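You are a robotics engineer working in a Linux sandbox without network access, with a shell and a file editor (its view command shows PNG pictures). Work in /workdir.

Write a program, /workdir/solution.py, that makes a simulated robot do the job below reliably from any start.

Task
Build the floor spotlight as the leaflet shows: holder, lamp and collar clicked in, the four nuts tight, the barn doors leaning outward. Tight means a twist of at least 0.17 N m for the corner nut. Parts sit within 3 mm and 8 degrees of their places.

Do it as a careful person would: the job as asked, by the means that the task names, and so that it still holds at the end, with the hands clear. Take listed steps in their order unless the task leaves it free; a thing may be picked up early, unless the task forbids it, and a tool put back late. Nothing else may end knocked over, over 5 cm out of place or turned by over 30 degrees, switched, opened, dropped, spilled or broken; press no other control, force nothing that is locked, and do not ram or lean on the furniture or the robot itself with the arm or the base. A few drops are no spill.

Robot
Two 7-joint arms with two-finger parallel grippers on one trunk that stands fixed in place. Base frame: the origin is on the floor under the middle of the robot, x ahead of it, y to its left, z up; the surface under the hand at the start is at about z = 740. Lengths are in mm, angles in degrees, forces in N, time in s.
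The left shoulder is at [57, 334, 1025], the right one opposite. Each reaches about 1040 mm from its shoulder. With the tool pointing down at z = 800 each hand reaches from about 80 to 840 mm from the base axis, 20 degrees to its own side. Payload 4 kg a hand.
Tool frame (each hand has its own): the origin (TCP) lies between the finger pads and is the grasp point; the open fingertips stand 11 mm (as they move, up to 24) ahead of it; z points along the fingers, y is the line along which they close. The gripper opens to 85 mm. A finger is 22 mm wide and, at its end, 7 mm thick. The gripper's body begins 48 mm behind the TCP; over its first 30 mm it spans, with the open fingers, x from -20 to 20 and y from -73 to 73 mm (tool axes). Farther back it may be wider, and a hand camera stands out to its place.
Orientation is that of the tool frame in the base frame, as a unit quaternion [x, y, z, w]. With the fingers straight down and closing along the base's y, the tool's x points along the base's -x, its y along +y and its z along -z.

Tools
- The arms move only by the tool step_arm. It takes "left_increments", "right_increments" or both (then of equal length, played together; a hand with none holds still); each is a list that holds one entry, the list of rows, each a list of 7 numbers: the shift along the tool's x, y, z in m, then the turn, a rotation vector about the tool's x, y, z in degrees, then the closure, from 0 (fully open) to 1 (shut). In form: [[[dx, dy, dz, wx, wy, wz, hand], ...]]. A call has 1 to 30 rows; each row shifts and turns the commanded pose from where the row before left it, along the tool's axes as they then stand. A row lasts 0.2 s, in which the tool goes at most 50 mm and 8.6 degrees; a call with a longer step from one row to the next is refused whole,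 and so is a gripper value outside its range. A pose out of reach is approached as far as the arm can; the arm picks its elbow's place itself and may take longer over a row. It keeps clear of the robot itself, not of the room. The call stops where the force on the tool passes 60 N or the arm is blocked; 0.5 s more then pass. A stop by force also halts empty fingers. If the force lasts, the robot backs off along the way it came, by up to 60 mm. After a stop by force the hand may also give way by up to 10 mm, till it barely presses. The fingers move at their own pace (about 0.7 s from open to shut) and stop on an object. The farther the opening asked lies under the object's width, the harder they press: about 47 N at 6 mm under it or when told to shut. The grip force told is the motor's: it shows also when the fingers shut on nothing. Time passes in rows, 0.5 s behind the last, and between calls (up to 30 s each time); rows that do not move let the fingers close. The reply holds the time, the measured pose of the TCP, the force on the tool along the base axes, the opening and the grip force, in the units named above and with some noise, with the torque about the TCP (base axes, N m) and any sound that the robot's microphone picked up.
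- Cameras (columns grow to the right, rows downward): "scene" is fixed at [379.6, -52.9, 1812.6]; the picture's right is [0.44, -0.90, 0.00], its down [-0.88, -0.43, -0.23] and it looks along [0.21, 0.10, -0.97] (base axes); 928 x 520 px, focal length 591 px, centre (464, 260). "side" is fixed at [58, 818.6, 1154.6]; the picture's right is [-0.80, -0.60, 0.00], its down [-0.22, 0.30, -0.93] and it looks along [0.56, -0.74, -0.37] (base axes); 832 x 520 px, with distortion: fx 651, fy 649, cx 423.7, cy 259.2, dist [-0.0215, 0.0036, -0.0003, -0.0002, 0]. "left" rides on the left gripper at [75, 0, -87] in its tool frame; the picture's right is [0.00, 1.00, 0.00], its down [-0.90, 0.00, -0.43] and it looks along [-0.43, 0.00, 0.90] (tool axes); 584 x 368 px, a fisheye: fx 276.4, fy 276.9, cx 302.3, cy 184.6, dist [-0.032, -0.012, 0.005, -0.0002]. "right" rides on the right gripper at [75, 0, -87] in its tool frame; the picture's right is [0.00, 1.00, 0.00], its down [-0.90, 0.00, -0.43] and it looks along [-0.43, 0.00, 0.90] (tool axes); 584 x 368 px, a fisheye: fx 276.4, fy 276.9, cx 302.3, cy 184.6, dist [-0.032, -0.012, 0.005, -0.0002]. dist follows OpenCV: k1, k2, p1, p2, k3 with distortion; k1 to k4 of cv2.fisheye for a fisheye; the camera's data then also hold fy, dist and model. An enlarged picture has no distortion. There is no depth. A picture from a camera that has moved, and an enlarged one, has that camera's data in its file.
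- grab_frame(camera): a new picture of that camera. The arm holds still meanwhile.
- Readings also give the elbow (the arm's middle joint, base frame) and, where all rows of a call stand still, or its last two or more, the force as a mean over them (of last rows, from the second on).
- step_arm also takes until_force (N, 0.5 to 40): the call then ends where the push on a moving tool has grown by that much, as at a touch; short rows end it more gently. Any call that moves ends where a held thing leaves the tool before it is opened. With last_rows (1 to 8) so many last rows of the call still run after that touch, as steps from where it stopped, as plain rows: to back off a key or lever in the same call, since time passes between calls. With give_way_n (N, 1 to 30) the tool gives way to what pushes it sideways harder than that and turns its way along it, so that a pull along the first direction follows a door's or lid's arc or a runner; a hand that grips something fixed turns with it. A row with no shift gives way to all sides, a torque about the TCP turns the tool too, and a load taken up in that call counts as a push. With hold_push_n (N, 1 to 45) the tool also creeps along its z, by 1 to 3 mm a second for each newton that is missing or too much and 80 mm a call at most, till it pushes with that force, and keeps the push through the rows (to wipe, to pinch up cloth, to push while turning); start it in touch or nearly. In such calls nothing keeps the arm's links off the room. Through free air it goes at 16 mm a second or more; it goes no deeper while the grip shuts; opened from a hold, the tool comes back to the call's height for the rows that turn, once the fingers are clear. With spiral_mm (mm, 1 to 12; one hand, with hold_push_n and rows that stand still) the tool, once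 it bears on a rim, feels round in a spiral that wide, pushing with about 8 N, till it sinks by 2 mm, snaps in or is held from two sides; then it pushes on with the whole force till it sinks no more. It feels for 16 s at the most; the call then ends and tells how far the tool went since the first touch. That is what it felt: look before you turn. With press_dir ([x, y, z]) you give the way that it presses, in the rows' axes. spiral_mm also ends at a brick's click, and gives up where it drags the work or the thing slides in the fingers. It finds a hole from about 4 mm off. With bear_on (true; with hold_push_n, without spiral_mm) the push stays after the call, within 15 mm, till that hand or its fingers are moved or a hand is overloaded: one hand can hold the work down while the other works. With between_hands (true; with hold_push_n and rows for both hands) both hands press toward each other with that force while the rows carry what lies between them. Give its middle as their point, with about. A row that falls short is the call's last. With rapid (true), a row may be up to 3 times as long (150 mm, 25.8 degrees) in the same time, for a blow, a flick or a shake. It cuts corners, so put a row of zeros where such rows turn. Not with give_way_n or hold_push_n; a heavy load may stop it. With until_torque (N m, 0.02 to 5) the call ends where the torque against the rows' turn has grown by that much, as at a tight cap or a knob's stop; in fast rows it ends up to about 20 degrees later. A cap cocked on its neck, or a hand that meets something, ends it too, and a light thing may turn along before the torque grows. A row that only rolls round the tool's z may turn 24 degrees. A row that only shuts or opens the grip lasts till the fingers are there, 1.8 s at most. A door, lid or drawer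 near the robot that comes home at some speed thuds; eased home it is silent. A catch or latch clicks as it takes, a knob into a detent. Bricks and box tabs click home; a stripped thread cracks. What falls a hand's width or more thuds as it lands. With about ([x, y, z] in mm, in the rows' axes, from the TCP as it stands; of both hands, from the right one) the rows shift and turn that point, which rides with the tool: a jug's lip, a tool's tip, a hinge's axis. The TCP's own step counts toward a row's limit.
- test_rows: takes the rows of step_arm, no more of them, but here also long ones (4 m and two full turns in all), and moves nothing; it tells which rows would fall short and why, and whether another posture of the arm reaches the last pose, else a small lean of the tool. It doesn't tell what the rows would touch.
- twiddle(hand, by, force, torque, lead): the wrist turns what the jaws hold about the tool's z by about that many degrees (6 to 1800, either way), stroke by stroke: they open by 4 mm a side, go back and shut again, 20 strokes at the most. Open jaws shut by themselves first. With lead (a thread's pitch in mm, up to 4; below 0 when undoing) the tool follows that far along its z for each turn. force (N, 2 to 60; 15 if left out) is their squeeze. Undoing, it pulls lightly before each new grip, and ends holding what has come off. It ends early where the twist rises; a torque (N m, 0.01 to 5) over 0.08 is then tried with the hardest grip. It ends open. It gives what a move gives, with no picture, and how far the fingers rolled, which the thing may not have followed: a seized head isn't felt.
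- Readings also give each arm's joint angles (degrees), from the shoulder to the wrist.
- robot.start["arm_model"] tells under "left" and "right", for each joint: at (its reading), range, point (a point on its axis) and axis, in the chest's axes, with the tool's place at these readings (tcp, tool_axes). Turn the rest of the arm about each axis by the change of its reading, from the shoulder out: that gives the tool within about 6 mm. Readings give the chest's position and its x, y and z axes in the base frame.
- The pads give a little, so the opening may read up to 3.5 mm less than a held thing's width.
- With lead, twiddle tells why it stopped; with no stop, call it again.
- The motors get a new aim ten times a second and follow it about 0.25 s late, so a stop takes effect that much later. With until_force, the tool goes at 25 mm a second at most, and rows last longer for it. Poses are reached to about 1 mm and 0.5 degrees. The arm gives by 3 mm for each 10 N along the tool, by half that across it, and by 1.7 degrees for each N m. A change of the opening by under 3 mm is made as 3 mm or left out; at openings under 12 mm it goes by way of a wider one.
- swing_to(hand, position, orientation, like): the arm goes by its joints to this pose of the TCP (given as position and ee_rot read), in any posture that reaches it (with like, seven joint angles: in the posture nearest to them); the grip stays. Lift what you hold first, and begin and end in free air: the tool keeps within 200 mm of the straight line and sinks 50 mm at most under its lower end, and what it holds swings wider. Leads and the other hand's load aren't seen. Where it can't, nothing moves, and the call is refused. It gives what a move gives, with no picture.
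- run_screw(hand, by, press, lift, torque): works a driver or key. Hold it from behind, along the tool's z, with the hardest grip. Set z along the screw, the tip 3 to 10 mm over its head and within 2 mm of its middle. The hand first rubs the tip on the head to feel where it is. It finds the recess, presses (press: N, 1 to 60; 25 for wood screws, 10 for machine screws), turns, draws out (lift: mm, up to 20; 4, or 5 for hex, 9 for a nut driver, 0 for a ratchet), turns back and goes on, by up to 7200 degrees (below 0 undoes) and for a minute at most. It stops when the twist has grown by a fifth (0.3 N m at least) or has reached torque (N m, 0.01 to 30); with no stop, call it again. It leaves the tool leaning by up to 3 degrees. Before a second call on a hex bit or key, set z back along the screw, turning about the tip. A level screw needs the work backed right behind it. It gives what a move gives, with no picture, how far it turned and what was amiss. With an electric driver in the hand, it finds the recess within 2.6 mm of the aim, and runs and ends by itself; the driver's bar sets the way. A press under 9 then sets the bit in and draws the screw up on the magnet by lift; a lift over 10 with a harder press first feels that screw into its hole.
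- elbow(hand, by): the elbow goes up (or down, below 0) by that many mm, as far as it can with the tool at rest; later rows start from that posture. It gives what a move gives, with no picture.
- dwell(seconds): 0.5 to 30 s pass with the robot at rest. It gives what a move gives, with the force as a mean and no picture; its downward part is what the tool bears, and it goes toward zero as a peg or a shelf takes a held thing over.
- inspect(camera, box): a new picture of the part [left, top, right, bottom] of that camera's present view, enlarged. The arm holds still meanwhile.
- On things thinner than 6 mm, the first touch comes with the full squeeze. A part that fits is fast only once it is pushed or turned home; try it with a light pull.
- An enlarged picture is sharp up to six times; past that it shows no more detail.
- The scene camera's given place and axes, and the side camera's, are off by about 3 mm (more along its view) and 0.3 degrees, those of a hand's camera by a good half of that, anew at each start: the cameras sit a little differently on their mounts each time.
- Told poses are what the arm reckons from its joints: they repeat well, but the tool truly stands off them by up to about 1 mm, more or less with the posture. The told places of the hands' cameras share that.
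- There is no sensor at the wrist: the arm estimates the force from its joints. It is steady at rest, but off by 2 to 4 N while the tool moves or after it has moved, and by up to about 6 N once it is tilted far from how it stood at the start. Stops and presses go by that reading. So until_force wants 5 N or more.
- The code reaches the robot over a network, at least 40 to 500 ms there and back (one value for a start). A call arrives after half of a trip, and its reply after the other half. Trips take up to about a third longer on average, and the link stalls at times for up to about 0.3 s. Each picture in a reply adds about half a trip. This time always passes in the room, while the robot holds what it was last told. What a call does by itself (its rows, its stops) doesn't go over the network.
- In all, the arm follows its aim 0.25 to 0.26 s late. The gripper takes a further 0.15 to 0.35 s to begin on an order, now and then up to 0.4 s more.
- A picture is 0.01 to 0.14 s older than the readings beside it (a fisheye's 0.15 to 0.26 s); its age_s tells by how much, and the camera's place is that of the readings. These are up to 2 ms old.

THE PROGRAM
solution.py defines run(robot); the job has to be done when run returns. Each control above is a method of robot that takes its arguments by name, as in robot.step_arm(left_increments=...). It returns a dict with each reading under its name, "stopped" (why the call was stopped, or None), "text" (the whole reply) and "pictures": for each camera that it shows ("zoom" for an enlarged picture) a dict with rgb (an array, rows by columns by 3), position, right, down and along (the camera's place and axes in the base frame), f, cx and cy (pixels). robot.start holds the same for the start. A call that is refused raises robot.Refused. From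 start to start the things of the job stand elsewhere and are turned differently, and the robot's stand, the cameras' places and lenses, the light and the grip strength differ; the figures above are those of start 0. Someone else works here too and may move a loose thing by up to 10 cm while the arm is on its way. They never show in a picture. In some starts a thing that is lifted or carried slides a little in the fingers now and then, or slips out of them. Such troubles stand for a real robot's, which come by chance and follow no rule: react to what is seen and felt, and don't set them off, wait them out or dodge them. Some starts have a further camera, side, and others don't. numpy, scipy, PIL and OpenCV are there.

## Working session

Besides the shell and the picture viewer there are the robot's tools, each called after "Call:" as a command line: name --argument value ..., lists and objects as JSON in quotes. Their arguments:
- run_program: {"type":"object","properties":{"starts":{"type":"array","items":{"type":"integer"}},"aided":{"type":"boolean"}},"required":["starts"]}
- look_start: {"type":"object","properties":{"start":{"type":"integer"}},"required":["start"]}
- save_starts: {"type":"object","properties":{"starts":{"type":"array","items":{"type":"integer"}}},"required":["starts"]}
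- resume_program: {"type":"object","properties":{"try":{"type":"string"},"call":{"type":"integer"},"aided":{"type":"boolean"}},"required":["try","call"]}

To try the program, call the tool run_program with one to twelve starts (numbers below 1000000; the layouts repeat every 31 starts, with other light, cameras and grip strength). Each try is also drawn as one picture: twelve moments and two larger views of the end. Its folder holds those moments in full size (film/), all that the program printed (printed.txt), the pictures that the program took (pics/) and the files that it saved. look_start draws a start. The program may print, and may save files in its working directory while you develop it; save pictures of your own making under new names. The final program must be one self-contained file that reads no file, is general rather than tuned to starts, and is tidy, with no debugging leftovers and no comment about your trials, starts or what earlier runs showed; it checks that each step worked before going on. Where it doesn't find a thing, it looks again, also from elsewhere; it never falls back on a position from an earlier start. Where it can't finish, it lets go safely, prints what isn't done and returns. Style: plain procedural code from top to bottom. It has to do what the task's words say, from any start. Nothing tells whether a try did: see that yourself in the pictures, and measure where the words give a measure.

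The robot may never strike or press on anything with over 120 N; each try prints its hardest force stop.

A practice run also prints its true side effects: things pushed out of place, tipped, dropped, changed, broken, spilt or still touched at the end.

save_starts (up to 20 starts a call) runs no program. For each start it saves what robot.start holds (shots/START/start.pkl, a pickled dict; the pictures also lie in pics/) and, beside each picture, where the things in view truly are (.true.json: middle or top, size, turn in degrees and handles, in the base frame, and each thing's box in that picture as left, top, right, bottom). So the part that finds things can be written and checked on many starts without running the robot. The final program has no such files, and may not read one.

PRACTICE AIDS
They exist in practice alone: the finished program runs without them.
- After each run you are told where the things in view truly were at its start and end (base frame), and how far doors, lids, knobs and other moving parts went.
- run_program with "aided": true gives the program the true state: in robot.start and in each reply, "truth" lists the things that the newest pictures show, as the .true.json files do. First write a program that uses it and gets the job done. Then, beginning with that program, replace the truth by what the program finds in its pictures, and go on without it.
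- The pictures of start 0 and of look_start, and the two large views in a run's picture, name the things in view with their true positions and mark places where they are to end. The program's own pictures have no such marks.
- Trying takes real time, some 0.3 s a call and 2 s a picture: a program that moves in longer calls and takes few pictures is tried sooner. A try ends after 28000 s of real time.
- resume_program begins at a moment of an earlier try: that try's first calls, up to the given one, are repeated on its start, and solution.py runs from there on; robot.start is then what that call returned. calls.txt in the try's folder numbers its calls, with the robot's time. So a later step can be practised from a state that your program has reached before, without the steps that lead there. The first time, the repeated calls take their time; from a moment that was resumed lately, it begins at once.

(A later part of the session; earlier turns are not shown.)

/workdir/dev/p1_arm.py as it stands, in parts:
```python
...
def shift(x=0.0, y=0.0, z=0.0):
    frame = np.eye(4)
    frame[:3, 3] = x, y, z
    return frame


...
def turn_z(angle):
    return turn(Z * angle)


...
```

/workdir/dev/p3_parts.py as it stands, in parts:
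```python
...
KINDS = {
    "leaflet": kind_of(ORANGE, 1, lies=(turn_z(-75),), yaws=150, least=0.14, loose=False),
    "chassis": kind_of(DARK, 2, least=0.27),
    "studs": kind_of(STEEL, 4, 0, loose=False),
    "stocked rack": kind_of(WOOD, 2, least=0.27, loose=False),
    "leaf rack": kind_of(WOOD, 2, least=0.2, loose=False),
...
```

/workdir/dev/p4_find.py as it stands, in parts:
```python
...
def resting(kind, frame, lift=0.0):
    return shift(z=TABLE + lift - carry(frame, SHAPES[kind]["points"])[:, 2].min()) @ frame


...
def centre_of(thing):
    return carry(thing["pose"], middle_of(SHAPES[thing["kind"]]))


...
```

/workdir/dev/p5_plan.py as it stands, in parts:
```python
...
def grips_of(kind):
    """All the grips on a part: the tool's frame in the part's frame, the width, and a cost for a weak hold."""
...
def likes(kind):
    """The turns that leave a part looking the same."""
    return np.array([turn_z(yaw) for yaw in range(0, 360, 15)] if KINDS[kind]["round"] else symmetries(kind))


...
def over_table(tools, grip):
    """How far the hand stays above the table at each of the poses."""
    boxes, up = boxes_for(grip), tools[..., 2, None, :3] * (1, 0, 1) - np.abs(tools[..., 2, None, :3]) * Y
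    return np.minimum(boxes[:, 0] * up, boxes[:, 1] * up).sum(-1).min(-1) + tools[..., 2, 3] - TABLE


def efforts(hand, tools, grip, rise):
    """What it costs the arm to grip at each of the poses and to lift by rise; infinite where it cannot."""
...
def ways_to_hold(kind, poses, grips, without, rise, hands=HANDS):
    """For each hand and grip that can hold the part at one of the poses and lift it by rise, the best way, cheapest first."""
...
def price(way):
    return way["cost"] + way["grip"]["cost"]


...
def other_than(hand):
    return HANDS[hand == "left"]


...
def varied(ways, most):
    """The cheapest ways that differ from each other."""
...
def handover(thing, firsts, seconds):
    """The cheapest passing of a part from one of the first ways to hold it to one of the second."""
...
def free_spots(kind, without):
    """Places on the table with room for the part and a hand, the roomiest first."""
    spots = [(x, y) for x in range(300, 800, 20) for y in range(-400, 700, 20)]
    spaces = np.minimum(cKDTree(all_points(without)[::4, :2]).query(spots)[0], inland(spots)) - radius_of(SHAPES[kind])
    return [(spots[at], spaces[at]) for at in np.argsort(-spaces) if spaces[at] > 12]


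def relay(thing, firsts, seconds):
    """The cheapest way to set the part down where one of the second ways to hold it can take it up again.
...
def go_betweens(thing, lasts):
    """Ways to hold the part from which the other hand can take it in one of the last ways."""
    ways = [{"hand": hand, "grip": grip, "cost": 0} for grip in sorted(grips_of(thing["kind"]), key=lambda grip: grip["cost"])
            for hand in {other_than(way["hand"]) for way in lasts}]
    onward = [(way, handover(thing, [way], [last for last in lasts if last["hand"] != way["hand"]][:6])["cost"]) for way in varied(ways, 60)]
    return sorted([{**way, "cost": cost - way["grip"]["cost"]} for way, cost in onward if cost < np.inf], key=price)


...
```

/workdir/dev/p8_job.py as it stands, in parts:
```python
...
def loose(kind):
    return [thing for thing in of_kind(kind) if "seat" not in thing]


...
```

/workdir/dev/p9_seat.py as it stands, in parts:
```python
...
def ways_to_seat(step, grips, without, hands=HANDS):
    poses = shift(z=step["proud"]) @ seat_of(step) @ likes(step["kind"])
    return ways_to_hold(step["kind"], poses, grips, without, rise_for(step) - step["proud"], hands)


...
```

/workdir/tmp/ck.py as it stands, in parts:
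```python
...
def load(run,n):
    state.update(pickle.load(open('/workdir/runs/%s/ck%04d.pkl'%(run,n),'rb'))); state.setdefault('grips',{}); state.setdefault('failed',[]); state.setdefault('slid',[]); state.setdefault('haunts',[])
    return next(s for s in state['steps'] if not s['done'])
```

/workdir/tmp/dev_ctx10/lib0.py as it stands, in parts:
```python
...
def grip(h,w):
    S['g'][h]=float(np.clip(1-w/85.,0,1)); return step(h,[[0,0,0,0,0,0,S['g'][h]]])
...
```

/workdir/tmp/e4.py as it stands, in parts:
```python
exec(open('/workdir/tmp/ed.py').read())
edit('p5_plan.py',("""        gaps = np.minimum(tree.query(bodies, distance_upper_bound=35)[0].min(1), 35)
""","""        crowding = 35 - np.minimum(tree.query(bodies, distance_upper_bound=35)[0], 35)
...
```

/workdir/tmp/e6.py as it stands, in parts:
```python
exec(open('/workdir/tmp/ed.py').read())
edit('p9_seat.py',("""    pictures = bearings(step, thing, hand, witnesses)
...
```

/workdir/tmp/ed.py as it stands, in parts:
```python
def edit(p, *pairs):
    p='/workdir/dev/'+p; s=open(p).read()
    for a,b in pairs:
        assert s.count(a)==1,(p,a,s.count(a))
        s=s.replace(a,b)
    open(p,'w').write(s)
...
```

```bash
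cd /workdir && cat dev/p8_job.py; cat dev/build.sh; cat tmp/x_g.py; cat tmp/g9.py; cat tmp/g12.py; cat tmp/ck.py
```

```text
# ---------------------------------------------------------------- knowing where things are

def loose(kind):
    return [thing for thing in of_kind(kind) if "seat" not in thing]


def forget(thing):
    state["haunts"].append((thing["kind"], thing["pose"]))
    state["things"] = [other for other in state["things"] if other is not thing]


def lose(thing):
    """Notes that the thing has to be sought, beginning where it was."""
    forget(thing)
    state["look at"] = np.append(centre_of(thing)[:2], TABLE)
    raise Trouble("the %s is not where it was" % thing["kind"])


def survey():
    """Seeks what is missing in the scene camera's pictures."""
    for hand in HANDS:
        park(hand)
    pictures, known = scene_tiles(), len(state["things"])
    read_table(pictures, plan_view(pictures, (-50, -750), (1100, 1150), 1.5))
    for thing in state["things"][known:]:
        thing.update(survey=state["readings"]["time"], unsure=known > 0 or thing.get("unsure") or thing["kind"] in ("leaf", "lamp", "mount"))
    return pictures


def study(point, half):
    """Seeks what is missing within half (mm) of the point, with a hand's camera and from three sides."""
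    cost, hand, poses = vantage(point, 1.8 * half)
    if cost == np.inf:
        return
    park(other_than(hand))
    set_grip(hand, 85)
    pictures, views, known = [], [], len(state["things"])
    for pose in poses:
        travel(hand, pose)
        pictures.append(look(hand, point, half))
        views.append(plan_view(pictures[-1:], point[:2] - half, point[:2] + half, 1.0))
        views[-1]["image"][silhouette(*hand_solid(hand), views[-1])] = 0
    read_close_up(pictures, views)
    for thing in state["things"][known:]:
        thing["unsure"] = norm((centre_of(thing) - point)[:2]) > half - radius_of(SHAPES[thing["kind"]]) > 30


def make_sure(thing):
    """Finds a doubtful thing anew from nearby, or notes that it is none."""
    count, place = len(of_kind(thing["kind"])), centre_of(thing)
    forget(thing)
    study(np.append(place[:2], TABLE + 10), 100)
    if len(of_kind(thing["kind"])) < count:
        state["refuted"].append((thing["kind"], thing["pose"][:3, 3]))
        lose(thing)


def seek(kind):
    """Looks for a loose part of that kind: from above, then all over the table from nearby."""
    survey()
    low, high = state["table"].min(0), state["table"].max(0)
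    for y in np.arange(high[1] - 130, low[1], -200):
        for x in np.arange(low[0] + 130, high[0], 200):
            if not loose(kind) and inland([(x, y)])[0] > -30:
                study(np.array([x, y, TABLE]), 150)
    if not loose(kind):
        state["refuted"], state["troubles"] = [], state["troubles"] + 3
        raise Trouble("no %s is to be seen" % kind)


def find_chassis():
    """Finds the chassis, and its front by the label. What is built on it goes along."""
    if "chassis" in state:
        move(state["chassis"], shift(x=5000) @ state["chassis"]["pose"])
        state["things"] = [thing for thing in state["things"] if thing is not state["chassis"]]
    for _ in range(3):
        pictures = survey()
        for chassis in of_kind("chassis"):
            chassis["pose"] = max((chassis["pose"] @ like for like in likes("chassis")),
                                  key=lambda pose: sum(lettering(picture, pose) for picture in pictures))
            if "chassis" in state:
                move(state["chassis"], chassis["pose"])
            else:
                state["things"].append({"kind": "studs", "pose": chassis["pose"], "seat": np.eye(4)})
            chassis["seat"], state["chassis"] = np.eye(4), chassis
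            return
    raise Trouble("the chassis is not to be seen")


def enough(score):
    """Whether so many of a thing's edges show that it is there. Less will do each time a step has gone wrong."""
    return score > 0.38 * 0.9 ** min(state["troubles"], 6)


def settle(thing, pose):
    """Sets a thing to its pose as seen from nearby. The scene camera's error, thus known, is taken off what it saw with it."""
    survey_time, error = thing.pop("survey", None), pose[:3, 3] - thing["pose"][:3, 3]
    for other in state["things"]:
        if other.get("survey", -1) == survey_time and angle_between(pose[2, :3], thing["pose"][2, :3]) < 1:
            move(other, shift(*error[:2]) @ other["pose"])
    thing["pose"] = laid_flat(thing["kind"], pose)


def play_of(thing):
    """How far off a thing's pose may be: little in height and tilt if it lies flat or stands upright."""
    flat = min(angle_between(thing["pose"][2, :3], lie[2, :3]) for lie in (*KINDS[thing["kind"]]["lies"], np.eye(4))) < 3
    if not KINDS[thing["kind"]]["loose"]:
        return 2, 2, 0.1, 0.1, 0.1, 3
    return (2, 2, 1, 0.3, 0.3, 3) if flat and thing["kind"] != "mount" else (2, 2, 2, 3, 3, 3)


def refine(hand, thing):
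    """Looks at a thing and its neighbours from where the hand is, and corrects their poses."""
    half = radius_of(SHAPES[thing["kind"]]) + 45
    picture = look(hand, centre_of(thing), half)
    pose, score = locate(thing, [picture], 14, play_of(thing))
    if not enough(score):
        lose(thing)
    settle(thing, pose)
    for other in state["things"]:
        if "survey" in other and "seat" not in other and other["kind"] != "leaflet" \
                and norm(centre_of(other) - centre_of(thing)) < half + radius_of(SHAPES[other["kind"]]) / 2:
            pose, score = locate(other, [picture], 6, play_of(other), swivel=2)
            if score > 0.45:
                other["pose"] = pose
                del other["survey"]


def refine_assembly(hand):
    """Looks at what is built from where the hand is, and corrects its pose: by the mount, once that hides the chassis."""
    picture, play = look(hand, carry(state["chassis"]["pose"], Z * 90), 105), (2, 2, 0.7, 0.15, 0.15, 2)
    for marker in [mount for mount in of_kind("mount") if "seat" in mount] + [state["chassis"]]:
        pose, score = locate(marker, [picture], 14, play, swivel=3)
        if score < 0.5:
            farther, better = locate(marker, [picture], 30, play, swivel=18)
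            pose, score = (farther, better) if better > score + 0.08 else (pose, score)
        if enough(score):
            state["chassis"].pop("survey", None)
            return move(state["chassis"], pose @ inv(marker["pose"]) @ state["chassis"]["pose"])
    find_chassis()
    raise Trouble("the chassis is not where it was")


def seat_of(step):
    host = of_kind(step["host"])[0]
    return host["pose"] @ inv(host["seat"]) @ step["seat"]


# ---------------------------------------------------------------- taking and passing on

def slide_axes(hand):
    """The ways in which a part can slide in the fingers, and the axis about which it can turn there."""
    return tool(hand)[:3, (2, 0, 1)]


def gripped(hand, grip):
    return max(0.9, grip["width"] - 5) < reading(hand, "grip_width") < grip["width"] + 3


def check_hold():
    """Makes sure that the part is still in the hand, and measures how it sits there."""
    hold = state["hold"]
    hand, thing, grip = hold["hand"], hold["thing"], hold["grip"]
    carry_along()
    if not gripped(hand, grip):
        raise Trouble("the %s has slipped" % thing["kind"])
    if facing(thing, (tool(hand) @ state["lenses"][hand]["mount"])[:3, 3]) < 0.25:
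        return
    picture, firm = look(hand, centre_of(thing), radius_of(SHAPES[thing["kind"]]) + 12), grip["cost"] < 1.5
    play = (1, 1, 0.25, 0.7, 0.7, 3) if firm else (1.5, 1.5, 1, 4, 2, 4)
    sights = [locate(thing, [picture], 5, play, slide_axes(hand), 9)]
    for twist in () if sights[0][1] > (0.55 if firm else 0.65) else (0,) if firm else (0, 10, -10):
        thing["pose"] = tool(hand) @ turn_z(twist) @ inv(grip["frame"])
        pose, score = locate(thing, [picture], 15, np.maximum(play, (2, 2, 0, 0, 0, 5)), slide_axes(hand), 35)
        sights.append((pose, score - (0.15 if firm else 0.05)))
    thing["pose"], score = max(sights, key=lambda sight: sight[1])
    hold["grip"] = {**grip, "frame": inv(thing["pose"]) @ tool(hand)}
    if not enough(score + 0.03):
        put_aside()
        raise Trouble("the %s sits badly in the hand" % thing["kind"])


def close_on(hand, thing, grip):
    """Goes in from a little way off and grips the thing. For a shallow grip the fingertips ride on the table."""
    goal = thing["pose"] @ grip["frame"]
    if over_table(goal, grip) < 1.2:
        goal = shift(z=-0.6 - over_table(goal, grip)) @ goal
    line(hand, goal, 5, until_force=8)
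    if norm(tool(hand)[:3, 3] - goal[:3, 3]) < 3:
        set_grip(hand, 0)
        if gripped(hand, grip):
            frame = inv(thing["pose"]) @ tool(hand)
            frame = frame @ shift(y=carry(inv(frame), grip["frame"][:3, 3])[1])
            return {"hand": hand, "thing": thing, "grip": {**grip, "frame": frame}, "origin": thing["pose"], "came from": goal[:3, 3]}
    open_and_leave(hand, grip)
    thing.update(views=[], unsure=True)
    state["failed"].append(grip["frame"])
    raise Trouble("the %s could not be gripped" % thing["kind"])


def open_and_leave(hand, grip, back=35):
    set_grip(hand, opening_for(min(grip["width"], reading(hand, "grip_width") + 1)))
    line(hand, state["aim"][hand] @ shift(z=-back), 12)


def lift_for(thing):
    """How far a part has to rise to be free of what holds it."""
    place = carry(inv(state["chassis"]["pose"]) @ thing["pose"], SHAPES[thing["kind"]]["points"])
    return max(40, 140 - place[:, 2].min()) if np.abs(place[:, :2].mean(0)).max() < 56 else 40


def pick_up(thing, way):
    hand, grip, thing["pose"] = way["hand"], way["grip"], way["pose"]
    set_grip(hand, opening_for(grip["width"]))
    travel(hand, thing["pose"] @ grip["frame"] @ shift(z=-30))
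    picture = look(hand, centre_of(thing), radius_of(SHAPES[thing["kind"]]) + 15)
    pose, score = locate(thing, [picture], 3, (0.7, 0.7, 0.4, 0.4, 0.4, 1), swivel=0)
    if not enough(score + 0.05):
        lose(thing)
    thing["pose"], lift = laid_flat(thing["kind"], pose), lift_for(thing)
    state["haunts"].append((thing["kind"], thing["pose"]))
    line(hand, thing["pose"] @ grip["frame"] @ shift(z=-24))
    state["hold"] = close_on(hand, thing, grip)
    line(hand, shift(z=lift) @ state["aim"][hand], 10)
    check_hold()


def slide_clear(thing, plan):
    """Presses the fingertips on the thing and draws it along the table. It then has to be found anew."""
    hand, grip = plan["first"]["hand"], plan["first"]["grip"]
    start = thing["pose"] @ grip["frame"]
    state["slid"].append(plan["slide"])
    set_grip(hand, grip["width"])
    travel(hand, shift(z=8) @ start @ shift(z=-25))
    line(hand, shift(z=8) @ start, 5, until_force=8)
    line(hand, shift(z=-16) @ state["aim"][hand], 4, until_force=5)
    thing.update(views=[], unsure=True)
    if tool(hand)[2, 3] < start[2, 3] + 4:
        here = state["aim"][hand]
        press(hand, [here] * 6 + straight(here, shift(*plan["slide"]) @ here, max(3, norm(plan["slide"]) / 19)), 9, until_force=18)
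        thing["pose"] = shift(*(tool(hand) - start)[:2, 3]) @ thing["pose"]
    line(hand, shift(z=8) @ state["aim"][hand])
    line(hand, state["aim"][hand] @ shift(z=-35), 12)
    if len(state["slid"]) % 3 == 2:
        vary_grips(thing["kind"])


def pass_over(plan):
    hold, grip = state["hold"], plan["taken"]
    giver, taker, thing = hold["hand"], other_than(hold["hand"]), hold["thing"]
    travel(giver, plan["meeting"] @ hold["grip"]["frame"])
    check_hold()
    set_grip(taker, 60)
    travel(taker, thing["pose"] @ grip["frame"] @ shift(z=-80))
    picture = look(taker, centre_of(thing), radius_of(SHAPES[thing["kind"]]) + 15)
    thing["pose"] = locate(thing, [picture], 5, (1.5, 1.5, 1.5, 1, 1, 3), slide_axes(giver))[0]
    set_grip(taker, opening_for(grip["width"]))
    line(taker, thing["pose"] @ grip["frame"] @ shift(z=-28), 20)
    state["hold"] = {**close_on(taker, thing, grip), "origin": hold["origin"]}
    thing["handover"] = thing.get("handover", 0) + 1
    open_and_leave(giver, hold["grip"], 80)
    park(giver)
    check_hold()


def lower_and_let_go(goal):
    """Lowers the part in the hand till it bears on something, and leaves it there."""
    hold = state["hold"]
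    line(hold["hand"], goal, 5, until_force=6)
    carry_along()
    hold["thing"].update(views=[], unsure=hold["thing"]["kind"] in ("leaf", "lamp"))
    state["hold"] = None
    open_and_leave(hold["hand"], hold["grip"])


def set_down(way):
    hold = state["hold"]
    hand, thing = hold["hand"], hold["thing"]
    travel(hand, shift(z=40) @ way["pose"] @ hold["grip"]["frame"])
    lower_and_let_go(shift(z=-2 * SHY) @ way["pose"] @ hold["grip"]["frame"])
    thing.update(pose=resting(thing["kind"], way["pose"]), relay=thing.get("relay", 0) + 1)


def put_aside():
    """Sets the part in the hand down: where it was taken from, else on a free place."""
    hold = state["hold"]
    thing, kind = hold["thing"], hold["thing"]["kind"]
    spots = [spot for spot, _ in free_spots(kind, [thing])[:200:5]]
    options = [[shift(*spot) @ resting(kind, turn_z(yaw) @ placed(lie, (0, 0, 0))) for lie in lies for yaw in range(0, 360, 30)]
               for lies in (KINDS[kind]["lies"], [thing["pose"]]) for spot in spots]
    for poses in [[hold["origin"]]] + options:
        for way in ways_to_hold(kind, shift(z=SHY) @ poses, [hold["grip"]], [thing], 40, [hold["hand"]]):
            set_down(way)
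            thing["unsure"] = True
            return
    lower_and_let_go(shift(z=TABLE - tool(hold["hand"])[2, 3]) @ state["aim"][hold["hand"]])
#!/bin/bash
# usage: build.sh final | build.sh dev [STOP] [RESUME.pkl] [extra.py]
cd /workdir
cat dev/p[1-9]_*.py > solution.py
if [ "$1" = dev ]; then
  echo "STOP=${2:-None}; RESUME='${3:+/workdir/$3}'; TRACED='survey pick_up pass_over set_down put_home refine tighten study make_sure recover slide_clear click_in put_aside find_chassis check_seat seek call_witness feel_in holds_twist'.split()" >> solution.py
  cat dev/harness.py >> solution.py
  [ -n "$4" ] && cat $4 >> solution.py
fi
python3 -c "import ast;ast.parse(open('/workdir/solution.py').read())" && wc -l solution.py
LIMIT=5400
MOST=12
exec(open('/workdir/tmp/ck.py').read())
def describe(way):
    t = way["pose"] @ way["grip"]["frame"] if "pose" in way else np.eye(4)
    return "%s L%.0f w%.0f g%.0f gc%.1f" % (way["hand"][0], angle_between(t[:3, 2], -Z), way["grip"]["width"], way.get("gap", 0), way["grip"].get("cost", 0))
for a in sys.argv[1:]:
    r,n=a.split(':'); step=load(r.replace('/','_start'),int(n)); t0=time.time(); plan,thing=plan_for(step)
    print(a,"%.1f" % plan["cost"], *[key + ":" + describe(plan[key]) for key in ("first", "last", "down") if key in plan], "taken w%.0f" % plan["taken"]["width"] if "taken" in plan else plan.get('slide',''), "%.1fs" % (time.time() - t0))
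g=grips_of('leaf'); print(len(g),sum(x['width']>36 for x in g),sorted({round(x['width']) for x in g}))
exec(open('/workdir/tmp/g11.py').read().split('rng=')[0])
for a in sys.argv[1:]:
    r,n=a.split(':'); step=load(r.replace('/','_start'),int(n)); t=loose('leaf')[0]
    ws=ways_to_hold('leaf',[t['pose']],grips_of('leaf'),[t],40)
    for w in ws[:8]: print('  ',describe(w),'%.1f'%price(w))
    lasts=ways_to_seat(step,grips_of('leaf'),[t]); print(len(lasts),[(w['hand'][0],round(price(w),1)) for w in varied(lasts,24)])
    r=route(t,ws,lasts); print(r['cost'],r.keys(),slide_for(t)['cost'])
import glob,sys,pickle,time
for f in sorted(glob.glob('/workdir/dev/p[1-9]_*.py')): exec(open(f).read())
np.set_printoptions(precision=1,suppress=True,linewidth=200)
def load(run,n):
    state.update(pickle.load(open('/workdir/runs/%s/ck%04d.pkl'%(run,n),'rb'))); state.setdefault('grips',{}); state.setdefault('failed',[]); state.setdefault('slid',[]); state.setdefault('haunts',[])
    return next(s for s in state['steps'] if not s['done'])
```

```bash
cd /workdir && cat dev/p7_move.py dev/p6_see.py
```

```text
# ---------------------------------------------------------------- moving through free air

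class Trouble(Exception):
    """An action did not go as planned."""


def held_by(hand):
    return state["hold"] if state["hold"] and state["hold"]["hand"] == hand else None


def arm_points(hand):
    """Points on a hand and its forearm."""
    forearm = np.linspace(carry(tool(hand), -WRIST_TO_TCP * Z), reading(hand, "elbow"), 8)
    return np.vstack([carry(tool(hand), hand_points(hand_boxes(0, 85), 4)), *(forearm + 55 * way for way in (X, Y, Z, -X, -Y, -Z))])


def raised(hand, pose, height):
    """The pose lifted to the height, and drawn toward the shoulder as far as the reach demands."""
    inward = unit((state["shoulder"][hand] - pose[:3, 3]) * (1, 1, 0))
    poses = np.array([shift(*(inward * pull + Z * max(0, height - pose[2, 3]))) @ pose for pull in range(0, 200, 15)])
    reached = np.isfinite(strain(hand, poses))
    return poses[reached.argmax()] if reached.any() else None


def aloft(hand, pose):
    """The pose lifted well above all that stands on the table, or as high as the arm can."""
    return next((high for height in (1100, 1050, 1000) if (high := raised(hand, pose, height)) is not None), pose)


def gaps_at(hand, poses, points):
    """The room that the hand, its load and its forearm have at each of the poses."""
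    width, hold = float(reading(hand, "grip_width")), held_by(hand)
    boxes = hand_boxes(width, width)
    if hold:
        load = carry(inv(hold["grip"]["frame"]), SHAPES[hold["thing"]["kind"]]["points"])
        load = np.vstack([load, load * (1, -1, 1)])
        boxes = np.vstack([boxes, np.float32([(load.min(0), load.max(0))])])
    corners, tall = hand_points(boxes, 2), points[points[:, 2] > TABLE + 60]
    for pose in poses:
        yield min(room(pose, boxes, points), carry(pose, corners)[:, 2].min() - TABLE - 25, arm_room(hand, pose, tall))


def hazard(hand, path, points):
    """By how much the hand and its load lack room along the path. They may have less near its ends."""
    path = path[:1] + through(path, 24)
    gaps = np.array(list(gaps_at(hand, path, points)))
    gone = np.cumsum([0] + [46 * rows_between(a, shift(z=0.7 * (a - b)[2, 3]) @ b) for a, b in zip(path, path[1:])])
    wanted = np.minimum(20, np.minimum(gaps[0] - 1 + gone / 5, gaps[-1] - 1 + (gone[-1] - gone) / 5))
    return float((np.clip(wanted - gaps, 0, None) ** 2).sum())


def low_way(hand, start, goal, points):
    """The way that keeps a load close above the table and the things on it, so that it has not far to fall; None if there is none."""
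    poses, heights = [start] + arc(hand, start, goal), []
    for pose in poses:
        column = np.array([placed(pose, (*pose[:2, 3], height)) for height in np.arange(TABLE + 70, 1100, 6)])
        column = column[np.isfinite(strain(hand, column))]
        heights.append(next((high[2, 3] for high, gap in zip(column, gaps_at(hand, column, points)) if gap > 21), np.inf))
    if max(heights) == np.inf:
        return None
    heights = ndimage.maximum_filter1d(ndimage.grey_closing(heights, 3), 3)
    return through([start] + [placed(pose, (*pose[:2, 3], height)) for pose, height in zip(poses, heights)] + [goal], 36)


def ways_between(hand, start, goal, points):
    """Ever higher ways from the start to the goal."""
    if rows_between(start, goal) < 4:
        yield straight(start, goal, 25)
    if held_by(hand) and (path := low_way(hand, start, goal, points)):
        yield path
    for height in range(int(min(start[2, 3], goal[2, 3])), 1150, 30):
        for back in (0, 80):
            first, last = (raised(hand, pose @ shift(z=-back), height) for pose in (start, goal))
            if first is not None and last is not None:
                yield straight(start, first, 30) + [first] + arc(hand, first, last) + [last] + straight(last, goal, 30)
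    yield arc(hand, start, goal)


def way_to(hand, goal):
    """The lowest way to the goal that is clear of the things and of the other arm."""
    start, without = state["aim"][hand], [state["hold"]["thing"]] if held_by(hand) else []
    points = np.float32(np.vstack([obstacles(start[:3, 3], without), obstacles(goal[:3, 3], without), arm_points(other_than(hand))]))
    least, best = np.inf, None
    for path in ways_between(hand, start, goal, points):
        lack = hazard(hand, [start] + path, points)
        if lack < least - 4:
            least, best = lack, path
        if least < 4:
            break
    return best


def go_along(hand, path):
    """Follows the path, if the arm can do so from the posture that it has. Tells whether it can."""
    if not can_follow(hand, path):
        return False
    if follow(hand, path)["stopped"]:
        raise Trouble("the arm was stopped on its way")
    return True


def travel(hand, goal):
    """Takes the hand to the goal. Where the arm needs another posture for that, it takes it high above the table."""
    if held_by(hand):
        state["hold"]["came from"] = tool(hand)[:3, 3]
    if not go_along(hand, way_to(hand, goal)):
        first, last = (aloft(hand, pose) for pose in (state["aim"][hand], goal))
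        if not go_along(hand, way_to(hand, first)):
            line(hand, first, 30)
        for joints in np.linspace(joints_for(hand, first), joints_for(hand, last), 2 + state["troubles"] % 3)[1:]:
            swing(hand, pose_for(hand, joints))
        go_along(hand, way_to(hand, goal))
    if rows_between(tool(hand), goal, 15) > 1:
        raise Trouble("the arm does not get there")
    raise_elbow(hand)
    if rows_between(tool(hand), goal, 2) > 1:
        line(hand, goal)
    carry_along()


def carry_along():
    if state["hold"]:
        state["hold"]["thing"]["pose"] = tool(state["hold"]["hand"]) @ inv(state["hold"]["grip"]["frame"])


def park(hand):
    """Takes the arm out of the scene camera's view and out of the other arm's way, its shoulder, elbow and wrist bent as the plans take them."""
    pose = shift(197, 706 * SIDE[hand], 960) @ turn_z(180 + 70 * SIDE[hand]) @ DOWN
    if rows_between(tool(hand), pose) > 1:
        travel(hand, pose)
        if reading(hand, "joint angles")[[1, 5]].min() < 0:
            swing(hand, pose)
        call("elbow", hand=hand, by=200)
        state["aim"][hand] = tool(hand)


def viewpoint(hand, pose, back=100):
    """A pose from which the hand sees what it is to grip at the given one."""
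    for distance in range(back, 20, -15):
        view = raised(hand, pose @ shift(z=-distance), TABLE + 95)
        if view is not None:
            return view
    return pose @ shift(z=-30)


def vantage(point, distance):
    """What it costs to see the point from above, the best hand for that, and three poses, not in one line, from which to look."""
    points, best = obstacles(point), (np.inf, None, None)
    for hand in HANDS:
        outward = shift(*point) @ turn_z(heading(point - state["shoulder"][hand]))
        for lean in range(-10, 61, 10):
            for third, extra in ((min(lean + 24, 65), max(0, lean - 41) / 10), (lean - 22, 0.5), (lean + 10, 2)):
                for spin, nearness in ((180, 1), (135, 1), (225, 1), (180, 0.7), (180, 1.4)):
                    poses = np.array([outward @ turn_y(-pitch) @ turn_x(roll) @ turn_z(spin) @ DOWN @ shift(z=-distance / nearness)
                                      for pitch, roll in ((lean, -14), (third, 0), (lean, 14))])
                    cost = strain(hand, poses).max() + extra + abs(lean - 10) / 20 + abs(spin - 180) / 200 + 5 * abs(nearness - 1)
                    if cost < best[0] and all(room(pose, hand_boxes(0, 85), points) > 20 and arm_room(hand, pose, points) > 10
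                                              and over_table(pose, {"width": 85}) > 15 for pose in poses):
                        best = cost, hand, poses
    return best


def witness_poses(hand, thing, drop):
    """Two poses from which the free hand sees the part in the other hand from different sides, leaving that room to go down by drop."""
    centre, blockers, arm = centre_of(thing), blockers_of(thing), arm_points(other_than(hand))
    points = np.float32(np.vstack([obstacles(centre, [thing]), arm, arm - Z * drop / 2, arm - Z * drop]))
    marks = carry(thing["pose"], SHAPES[thing["kind"]]["skin"][:24])
    poses = np.array([shift(*centre) @ turn_z(yaw) @ turn_y(-lean) @ turn_z(spin) @ DOWN @ shift(z=-distance) for yaw in range(0, 360, 15)
                      for lean in (50, 65, 80) for spin in (180, 135, 225) for distance in (170, 240)])
    views = []
    for pose, cost in zip(poses, strain(hand, poses)):
        if cost < 1 and room(pose, hand_boxes(0, 85) * np.float32((1.15, 1.15, 1)), points) > 24 and arm_room(hand, pose, points) > 40:
            eye = (pose @ state["lenses"][hand]["mount"])[:3, 3]
            unseen = np.any([hidden(carry(inv(other), eye), carry(inv(other), marks), shape) for shape, other in blockers], 0).mean()
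            cost += 4 * unseen + 8 * max(0, 0.45 - facing(thing, eye)) + norm(eye - centre) / 250 + SIDE[hand] * pose[1, 2] / 2
            views.append((cost, unit(eye - centre), pose))
    if not views:
        return []
    costs, rays, poses = map(np.array, zip(*views))
    joints = joints_for(hand, poses)
    pairs = costs[:, None] + costs + 1 / (norm(np.cross(rays[:, None], rays)) + 0.02) + norm(joints[:, None] - joints) / 120
    return [poses[index] for index in sorted(np.unravel_index(pairs.argmin(), pairs.shape), key=lambda index: -costs[index])]


def press(hand, poses, force, **options):
    """Plays the poses while the hand presses straight down with that force."""
    return follow(hand, poses, hold_push_n=float(force), press_dir=(-tool(hand)[2, :3]).tolist(), **options)


def relieve(hand):
    """Raises the hand till it no longer presses down."""
    for _ in range(4):
        if reading(hand, "ft_force")[2] > 4:
            line(hand, shift(z=0.6 * reading(hand, "ft_force")[2]) @ state["aim"][hand])


# ---------------------------------------------------------------- looking from nearby

def look(hand, point, half):
    """An enlarged picture, from the hand's camera, of what lies within half (mm) of the point."""
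    lens = state["lenses"][hand]
    ray = carry(inv(tool(hand) @ lens["mount"]), point)
    reach = min(lens["f"] * half / norm(ray), 150)
    middle = np.array([lens["cx"], lens["cy"]]) + lens["f"] * np.radians(angle_between(ray, Z)) * unit(ray[:2])
    middle = np.clip(middle, reach + 1, np.subtract(lens["rgb"].shape[1::-1], reach + 1))
    call("dwell", seconds=0.5)
    reply = call("inspect", camera=hand, box=np.r_[middle - reach, middle + reach].tolist())
    return as_picture(reply["pictures"]["zoom"], state["correction"][hand])


def in_view(hand, point):
    return angle_between(carry(inv(tool(hand) @ state["lenses"][hand]["mount"]), point), Z) < 25


def pads_at(width):
    tip = tip_of(width)
    side = [(11, tip - 37.5), (11, tip - 4.65), (9.65, tip - 1.35), (6.35, tip)]
    outline = side + [(-x, z) for x, z in side[::-1]]
    pad = prism(outline, width / 2, width / 2 + 1.55) + prism(outline, width / 2 + 1.55, width / 2 + 6.62)
    return shape_of(round_about(moved(turn_x(90), pad), 2), 1)


def calibrate(hand):
    """Learns from the finger pads how the hand's camera sits on its mount. Returns how well they showed."""
    scores = []
    for width, play in ((85, 3), (45, 0.5)):
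        width = set_grip(hand, width)
        picture = look(hand, tool(hand)[:3, 3], 25 + 0.4 * width)
        pads, score = max((fit(pads_at(width), tool(hand) @ shift(x, y), [picture], (play, play, play, 0.1, 0.1, 0.1),
                               widths=(play / 2, 0.7, 0.4, 0.25), prior=tool(hand))
                           for x, y in ((0, 0), (play, 0), (-play, 0), (0, play), (0, -play))), key=lambda item: item[1])
        state["correction"][hand] = state["correction"][hand] @ inv(picture["pose"]) @ tool(hand) @ inv(pads) @ picture["pose"]
        scores.append(score)
    return min(scores)


def hand_solid(hand):
    width = float(reading(hand, "grip_width"))
    faces = [face for corners in hand_boxes(width, width)[:4] for face in box(*corners.T.ravel())]
    return shape_of(round_about(faces, 2), 50), tool(hand)


def blockers_of(thing):
    """What may hide the thing: the hands and the things about it."""
    hands = [hand_solid(hand) for hand in HANDS if norm(tool(hand)[:3, 3] - centre_of(thing)) < 300]
    return hands + solids(centre_of(thing), radius_of(SHAPES[thing["kind"]]) + 40, [thing])


def likely_poses(shape, pose, picture, blockers, axes, reach, swivel):
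    """The poses that best suit the picture's edges, the shape being shifted along the first two axes and turned about the third."""
    chosen = visible_edges(shape, pose, picture, blockers, 260)
    if len(chosen) < 10:
        return []
    pivot, step = carry(pose, middle_of(shape)), max(1.2, reach / 14)
    scale = min(1.0, 2 * norm(pivot - picture["pose"][:3, 3]) / picture["f"] / step)
    image = cv2.resize(picture["image"], None, fx=scale, fy=scale, interpolation=cv2.INTER_AREA)
    stack = stacked(edge_layers(image), image[:0, :, 0], 3).reshape(8, *image.shape[:2])
    steps = np.arange(-int(reach / step), int(reach / step) + 1) * step
    shifts, found = np.array([(a, b) for a in steps for b in steps]) @ axes[:, :2].T, []
    for angle in np.linspace(-swivel, swivel, 2 * int(np.radians(swivel) * radius_of(shape) / step + 0.7) + 1) if swivel else (0,):
        turned = nudged(pose, pivot, np.r_[0, 0, 0, axes[:, 2] * angle])
        points = carry(turned, shape["points"][chosen])
        along = project(picture, points + shape["tangents"][chosen] @ turned[:3, :3].T) - project(picture, points)
        layers = np.round(np.arctan2(along[:, 0], -along[:, 1]) * 8 / np.pi).astype(int) % 8
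        pixels = np.clip((project(picture, points + shifts[:, None]) + 0.5) * scale, 0, np.subtract(image.shape[1::-1], 1)).astype(int)
        scores = stack[layers, pixels[..., 1], pixels[..., 0]].mean(1)
        found += [(scores[index], shift(*shifts[index]) @ turned) for index in np.argsort(-scores)[:12]]
    kept = []
    for _, candidate in sorted(found, key=lambda item: -item[0]):
        if len(kept) < 3 and all(rows_between(candidate, other, 2.5 * step) > 1 for other in kept):
            kept.append(candidate)
    return kept


def facing(thing, eye):
    """How squarely the eye sees the face of a flat part: 0 from its edge, 1 from the front. 1 for other parts."""
    return abs(unit(centre_of(thing) - eye) @ thing["pose"][:3, :3] @ FLAT[thing["kind"]]) if thing["kind"] in FLAT else 1.0


def locate(thing, pictures, reach, play, axes=np.eye(3), swivel=6):
    """The pose at which the pictures show a thing that is thought to be within reach (mm), and the share of its edges found.
    A flat part seen from its edge is not shifted in its plane."""
    shape, blockers, pose = SHAPES[thing["kind"]], blockers_of(thing), thing["pose"]
    picture = max(pictures, key=lambda picture: facing(thing, picture["pose"][:3, 3]))
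    if facing(thing, picture["pose"][:3, 3]) < 0.22:
        normal = FLAT[thing["kind"]]
        fits = [fit(shape, pose @ shift(*normal * off), pictures, (0.02, 0.02, 2, 0.5, 0.5, 0.02), blockers,
                    axes=pose[:3, :3] @ np.c_[X, np.cross(normal, X), normal]) for off in np.arange(-4.5, 5, 1.5) if abs(off) <= reach]
    else:
        swivel = 0 if KINDS[thing["kind"]]["round"] and abs(pose[:3, 2] @ axes[:, 2]) > 0.95 else swivel
        starts = [pose] + (likely_poses(shape, pose, picture, blockers, axes, reach, swivel) if reach else [])
        widths = (1.8,) * (len(pictures) > 1) + (max(1, reach / 14), 0.6, 0.3)
        fits = [fit(shape, start, pictures, play, blockers, widths, axes, pose if reach < 10 else None) for start in starts]
    return max(fits, key=lambda item: item[1] - 0.04 * norm(item[0][:3, 3] - pose[:3, 3]) / max(reach, 1))


def move(thing, pose):
    """Sets a thing to the pose. What is built on the chassis goes along with it."""
    change = pose @ inv(thing["pose"])
    for other in state["things"]:
        if other is thing or "seat" in other and thing is state["chassis"]:
            other["pose"] = change @ other["pose"]


def lettering(picture, pose):
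    """Above 0 if the picture shows letters on the front of a chassis at that pose, below 0 if it shows none."""
    rows = carry(pose, [[(x, -y, 8.2) for x in range(-24, 25)] for y in (59.5, 61, 62.5)])
    pixels, seen = project(picture, rows), np.ones(rows.shape[:2], bool)
    for shape, other in solids(pose[:3, 3], 100):
        seen &= ~hidden(carry(inv(other), picture["pose"][:3, 3]), carry(inv(other), rows.reshape(-1, 3)), shape).reshape(seen.shape)
    seen &= (np.abs(pixels / picture["image"].shape[1::-1] - 0.5) < 0.5).all(2)
    steps = np.abs(np.diff(np.log(sample(picture["image"], pixels).mean(2) + 10)))[seen[:, 1:] & seen[:, :-1]]
    return np.median(steps) - 0.03 if len(steps) > 60 else 0.0


def scene_tiles():
    size = np.array(state["lenses"]["scene"]["rgb"].shape[1::-1])
    boxes = [np.r_[corner, corner + 0.34 * size] for corner in size * [(x, y) for y in (0, 0.33, 0.66) for x in (0, 0.33, 0.66)]]
    return [as_picture(call("inspect", camera="scene", box=np.minimum(part, np.r_[size, size]).tolist())["pictures"]["zoom"])
            for part in boxes]
```

```bash
cd /workdir && export OMP_NUM_THREADS=1 OPENBLAS_NUM_THREADS=1; cat tmp/g11.py; time python3 tmp/g12.py 037/208:1533 037/208:1560
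```

```text
exec(open('/workdir/tmp/ck.py').read())
def describe(way):
    t = way["pose"] @ way["grip"]["frame"]; tip=way['grip']['frame']@shift(z=tip_of(way['grip']['width']))
    return "%s L%.0f w%.0f g%.1f gc%.1f tip %s y %s z %s tipz %.0f" % (way["hand"][0], angle_between(t[:3, 2], -Z), way["grip"]["width"], way.get("gap", 0), way["grip"].get("cost", 0),tip[:3,3].round(),tip[:3,1],tip[:3,2],over_table(t,way['grip']))
rng=np.random.default_rng(0)
for a in sys.argv[1:]:
    r,n=a.split(':'); step=load(r.replace('/','_start'),int(n)); t=loose('leaf')[0]
    print(a,'corner heights',carry(t['pose'],[(-14,.8,-15.7),(14,.8,-15.7),(-17,0,0),(17,0,0),BLADE*44.6-34*X,BLADE*44.6+34*X])[:,2]-TABLE)
    print(' known',len(ways_to_hold('leaf',[t['pose']],grips_of('leaf'),[t],40)))
    gs=[]; t0=time.time(); pts=carry(t['pose'],surface('leaf'))
    for i in range(40000):
        p=pts[rng.integers(len(pts))]; tip=shift(*p[:2],TABLE+rng.uniform(0.5,12))@turn(rng.normal(0,(18,18,0)))@turn_z(rng.uniform(0,360))@DOWN
        g=grip_at('leaf',inv(t['pose'])@tip)
        if g: gs.append(g)
    ws=ways_to_hold('leaf',[t['pose']],gs,[t],40); print(' ',len(gs),len(ws),time.time()-t0)
    for w in sorted(ws,key=lambda w:-w['gap'])[:10:2]: print('  ',describe(w))
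   l L9 w59 g2.0 gc3.8 tip [-9.  9. 13.] y [ 0.  -0.3 -1. ] z [-0.5  0.8 -0.3] tipz 0 5.4
   l L9 w59 g2.0 gc3.8 tip [-9.  9. 13.] y [0.  0.3 1. ] z [-0.5  0.8 -0.3] tipz 0 5.5
   l L22 w59 g2.1 gc4.6 tip [-9.  4. 14.] y [ 0.  -0.3 -1. ] z [-0.7  0.7 -0.2] tipz 2 6.3
   l L22 w59 g2.1 gc4.6 tip [-9.  4. 14.] y [0.  0.3 1. ] z [-0.7  0.7 -0.2] tipz 2 6.4
   l L37 w59 g1.1 gc4.4 tip [-9.  2. 15.] y [ 0.  -0.3 -1. ] z [-0.9  0.5 -0.1] tipz 1 8.1
   l L37 w59 g1.1 gc4.4 tip [-9.  2. 15.] y [0.  0.3 1. ] z [-0.9  0.5 -0.1] tipz 1 8.3
   l L22 w59 g0.9 gc5.1 tip [-6.  4. 14.] y [ 0.  -0.3 -1. ] z [-0.7  0.7 -0.2] tipz 3 8.6
   l L22 w59 g0.9 gc5.1 tip [-6.  4. 14.] y [0.  0.3 1. ] z [-0.7  0.7 -0.2] tipz 3 8.7
211 [('r', np.float64(1.3)), ('r', np.float64(1.4)), ('r', np.float64(1.5)), ('r', np.float64(1.5)), ('r', np.float64(1.6)), ('r', np.float64(1.7)), ('r', np.float64(1.7)), ('r', np.float64(1.8)), ('l', np.float64(1.9)), ('l', np.float64(2.0)), ('l', np.float64(2.1)), ('l', np.float64(2.2)), ('l', np.float64(2.3)), ('l', np.float64(2.4)), ('r', np.float64(2.4)), ('l', np.float64(2.4)), ('r', np.float64(2.4)), ('l', np.float64(2.5)), ('l', np.float64(2.5)), ('r', np.float64(2.6)), ('l', np.float64(2.6)), ('l', np.float64(2.7)), ('r', np.float64(2.8)), ('l', np.float64(3.2))]
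inf dict_keys(['cost']) 7.423362501318294
   l L9 w59 g6.8 gc3.8 tip [-9.  9. 13.] y [ 0.  -0.3 -1. ] z [-0.5  0.8 -0.3] tipz 0 4.3
   l L9 w59 g6.8 gc3.8 tip [-9.  9. 13.] y [0.  0.3 1. ] z [-0.5  0.8 -0.3] tipz 0 4.4
   l L9 w59 g4.1 gc4.0 tip [ 0.  9. 13.] y [ 0.  -0.3 -1. ] z [-0.5  0.8 -0.3] tipz 4 4.8
   l L9 w59 g4.1 gc4.0 tip [ 0.  9. 13.] y [0.  0.3 1. ] z [-0.5  0.8 -0.3] tipz 4 4.9
   l L23 w59 g7.0 gc4.6 tip [-9.  4. 14.] y [ 0.  -0.3 -1. ] z [-0.7  0.7 -0.2] tipz 1 5.2
   l L23 w59 g7.0 gc4.6 tip [-9.  4. 14.] y [0.  0.3 1. ] z [-0.7  0.7 -0.2] tipz 1 5.3
   l L23 w59 g2.9 gc4.2 tip [ 0.  6. 13.] y [ 0.  -0.3 -1. ] z [-0.7  0.7 -0.2] tipz 3 5.5
   l L23 w59 g8.7 gc5.1 tip [-6.  4. 14.] y [ 0.  -0.3 -1. ] z [-0.7  0.7 -0.2] tipz 3 5.6
211 [('r', np.float64(1.3)), ('r', np.float64(1.4)), ('r', np.float64(1.5)), ('r', np.float64(1.5)), ('r', np.float64(1.6)), ('r', np.float64(1.7)), ('r', np.float64(1.7)), ('r', np.float64(1.8)), ('l', np.float64(1.9)), ('l', np.float64(2.0)), ('l', np.float64(2.1)), ('l', np.float64(2.2)), ('l', np.float64(2.3)), ('l', np.float64(2.4)), ('r', np.float64(2.4)), ('l', np.float64(2.4)), ('r', np.float64(2.4)), ('l', np.float64(2.5)), ('l', np.float64(2.5)), ('r', np.float64(2.6)), ('l', np.float64(2.6)), ('l', np.float64(2.7)), ('r', np.float64(2.8)), ('l', np.float64(3.2))]
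inf dict_keys(['cost']) 7.541861254840799
real	0m10.227s
user	0m9.898s
sys	0m0.316s
```

```bash
cd /workdir && export OMP_NUM_THREADS=1 OPENBLAS_NUM_THREADS=1; cat > tmp/g13.py <<'E'
exec(open('/workdir/tmp/g11.py').read().split('rng=')[0])
for a in sys.argv[1:]:
    r,n=a.split(':'); step=load(r.replace('/','_start'),int(n)); thing=t=loose('leaf')[0]; kind='leaf'
    print('pose',t['pose'][2,:3], [l[2,:3] for l in KINDS['leaf']['lies']], centre_of(t))
    ws=ways_to_hold('leaf',[t['pose']],grips_of('leaf'),[t],40)
    lasts=ways_to_seat(step,grips_of('leaf'),[t])
    firsts,seconds=varied(ws,24),varied(lasts,24)
    lies = np.array([[resting(kind, turn_z(yaw) @ lie) @ like for like in likes(kind)]
                     for lie in KINDS[kind]["lies"] for yaw in np.arange(0, KINDS[kind]["yaws"] or 1, 30)])
    spots = free_spots(kind, [thing])[:240:3]
    poses = np.array([shift(*spot) @ lies for spot, _ in spots])
    for sec in (seconds, go_betweens(t,seconds)):
        print(len(sec),[ (w['hand'][0],round(w['grip']['width'])) for w in sec])
        after = np.min([efforts(way["hand"], poses @ way["grip"]["frame"], way["grip"], 40) + price(way) for way in sec], 0)
        print('after',after.min((0,2)))
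        for first in firsts[:6]:
            print(' over',over_table(poses @ first["grip"]["frame"], first["grip"])[0,::12,0])
        print(relay(t,firsts,sec)['cost'], handover(t,firsts,sec)['cost'])
E
python3 tmp/g13.py 037/208:1560; grep -n '"leaf"' dev/p3_parts.py; grep -n 'BLADE\|CHORD' dev/p3_parts.py
```

```text
pose [ 0.4 -0.8  0.4] [array([ 0. ,  0.9, -0.4]), array([ 0. , -1. ,  0.3])] [666.3 197.8 749. ]
24 [('r', 3), ('r', 3), ('r', 3), ('r', 3), ('r', 3), ('r', 3), ('r', 3), ('r', 3), ('l', 3), ('l', 3), ('l', 3), ('l', 3), ('l', 3), ('l', 3), ('r', 3), ('l', 3), ('r', 3), ('l', 3), ('l', 3), ('r', 3), ('l', 3), ('l', 3), ('r', 3), ('l', 3)]
after [inf inf inf inf inf inf inf inf inf inf inf inf inf inf inf inf inf inf inf inf inf inf inf inf]
 over [-356.2   -3.2]
 over [-356.2   -3.2]
 over [-309.9   -4.3]
 over [-309.9   -3.2]
inf inf
21 [('l', 3), ('l', 3), ('l', 30), ('l', 3), ('l', 4), ('l', 30), ('r', 3), ('l', 30), ('l', 30), ('r', 30), ('r', 3), ('r', 30), ('r', 3), ('r', 3), ('l', 4), ('r', 30), ('l', 3), ('r', 30), ('r', 4), ('r', 4), ('r', 3)]
after [3.2 3.2 3.5 3.4 3.2 3.2 3.2 3.2 3.2 3.2 3.2 3.2 inf inf inf inf inf inf inf inf inf inf inf inf]
 over [-356.2   -3.2]
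 over [-356.2   -3.2]
 over [-309.9   -4.3]
 over [-309.9   -3.2]
inf inf
73:    "leaf": leaf_faces(),
109:    "leaf": kind_of(DARK, 1, 4, (turn_x(90 + LEAN), turn_x(-73)), least=0.7),
121:FLAT = {"louvred panel": Y, "plain panel": Y, "leaf": BLADE_NORMAL}
131:    bare = paint if kind in ("leaf", "lamp") else paint[~hidden(Z * 2000, paint, shape)]
158:    + step_of("leaf", "collar", shift(0, 34.55, POST_TOP + 33.5), 14.6, (0, 90, 180, 270), sag=7)
7:BLADE, BLADE_NORMAL = turn_x(-LEAN)[:3, 2], turn_x(-LEAN)[:3, 1]
8:CHORD, CHORD_NORMAL = turn_x(-17.2)[:3, 2], turn_x(-17.2)[:3, 1]
121:FLAT = {"louvred panel": Y, "plain panel": Y, "leaf": BLADE_NORMAL}
```

```bash
cd /workdir && export OMP_NUM_THREADS=1 OPENBLAS_NUM_THREADS=1; cp -r dev tmp/dev_ctx11; cat tmp/ed.py; cat > tmp/e1.py <<'E'
exec(open('/workdir/tmp/ed.py').read())
edit('p5_plan.py',('''    """Ways to hold the part from which the other hand can take it in one of the last ways."""
    ways = [{"hand": hand, "grip": grip, "cost": 0} for grip in sorted(grips_of(thing["kind"]), key=lambda grip: grip["cost"])
            for hand in {other_than(way["hand"]) for way in lasts}]
    onward = [(way, handover(thing, [way], [last for last in lasts if last["hand"] != way["hand"]][:6])["cost"]) for way in varied(ways, 60)]
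''','''    """Ways to hold the part from which the other hand can take it in one of the last ways, with some for each way that it may lie."""
    kind = thing["kind"]
    ways = [{"hand": hand, "grip": grip, "cost": 0} for grip in sorted(grips_of(kind), key=lambda grip: grip["cost"])
            for hand in {other_than(way["hand"]) for way in lasts}]
    chosen = varied(ways, 60)
    for lie in KINDS[kind]["lies"]:
        lying = resting(kind, lie)
        chosen += varied([way for way in ways if over_table(lying @ way["grip"]["frame"], way["grip"]) > -0.3], 8)
    onward = [(way, handover(thing, [way], [last for last in lasts if last["hand"] != way["hand"]][:6])["cost"]) for way in chosen]
'''))
E
python3 tmp/e1.py; python3 tmp/g13.py 037/208:1560;  python3 tmp/g9.py 037/208:1533 037/208:1560
```

```text
def edit(p, *pairs):
    p='/workdir/dev/'+p; s=open(p).read()
    for a,b in pairs:
        assert s.count(a)==1,(p,a,s.count(a))
        s=s.replace(a,b)
    open(p,'w').write(s)
def swap(p, start, end, new):
    p='/workdir/dev/'+p; s=open(p).read(); i=s.index(start); j=s.index(end,i+1) if end else len(s); open(p,'w').write(s[:i]+new+s[j:])
pose [ 0.4 -0.8  0.4] [array([ 0. ,  0.9, -0.4]), array([ 0. , -1. ,  0.3])] [666.3 197.8 749. ]
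24 [('r', 3), ('r', 3), ('r', 3), ('r', 3), ('r', 3), ('r', 3), ('r', 3), ('r', 3), ('l', 3), ('l', 3), ('l', 3), ('l', 3), ('l', 3), ('l', 3), ('r', 3), ('l', 3), ('r', 3), ('l', 3), ('l', 3), ('r', 3), ('l', 3), ('l', 3), ('r', 3), ('l', 3)]
after [inf inf inf inf inf inf inf inf inf inf inf inf inf inf inf inf inf inf inf inf inf inf inf inf]
 over [-356.2   -3.2]
 over [-356.2   -3.2]
 over [-309.9   -4.3]
 over [-309.9   -3.2]
inf inf
35 [('l', 3), ('l', 30), ('l', 3), ('l', 30), ('l', 30), ('l', 30), ('l', 3), ('l', 4), ('l', 30), ('l', 30), ('r', 3), ('l', 30), ('l', 30), ('l', 30), ('r', 30), ('r', 30), ('r', 3), ('r', 30), ('r', 30), ('r', 3), ('r', 3), ('r', 30), ('r', 30), ('l', 4), ('r', 30), ('l', 3), ('r', 30), ('r', 30), ('r', 4), ('l', 30), ('r', 4), ('r', 30), ('r', 3), ('r', 30), ('r', 30)]
after [3.2 3.2 3.5 3.4 3.2 3.2 3.2 3.2 3.2 3.2 3.2 3.2 3.1 3.1 3.1 3.1 3.1 3.1 3.1 3.2 3.2 3.2 3.1 3.1]
 over [-356.2   -3.2]
 over [-356.2   -3.2]
 over [-309.9   -4.3]
 over [-309.9   -3.2]
8.226024808929301 inf
037/208:1533 14.3 first:l L9 w59 g2 gc3.8 down:l L30 w59 g25 gc3.8  4.9s
037/208:1560 13.2 first:l L9 w59 g7 gc3.8 down:l L30 w59 g25 gc3.8  2.5s
1356 780 [3, 4, 9, 11, 30, 31, 32, 51, 55, 56, 57, 58, 59, 60, 61, 62, 63, 64, 65, 66, 67, 68]
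```

```bash
cd /workdir && export OMP_NUM_THREADS=1 OPENBLAS_NUM_THREADS=1; (python3 tmp/g1.py 22 23 > tmp/g1a.out 2>&1 &  python3 tmp/g1.py 8 24 > tmp/g1b.out 2>&1; wait); cut -c1-260 tmp/g1a.out tmp/g1b.out | tail -50
dev/build.sh dev "" "" tmp/x_g.py
```

```text
22 lamp:rH8/w13/g25/c9 filt:SLIDE164/c3 leaf:lH8/w30/g25/c8 leaf:lH17/w30/g5/c12 leaf:lH25/w59/g1/c15 leaf:SLIDE28/c5 50
23 refl:lR30/w56/g25/c6 lamp:lR3/w43/g7/c10 leaf:lH8/w30/g16/c8 leaf:rH8/w30/g25/c8 leaf:lH35/w30/g25/c9 leaf:lH22/w58/g8/c14 32
8 lamp:lR2/w43/g1/c11 leaf:lH8/w30/g17/c9 leaf:rH8/w30/g12/c10 leaf:lH8/w30/g10/c9 leaf:lH8/w30/g25/c8 26
24 lamp:lR0/w15/g17/c8 leaf:lH58/w30/g2/c11 leaf:lR20/w30/g25/c13 leaf:SLIDE32/c0 leaf:SLIDE256/c5 43
2465 solution.py
```

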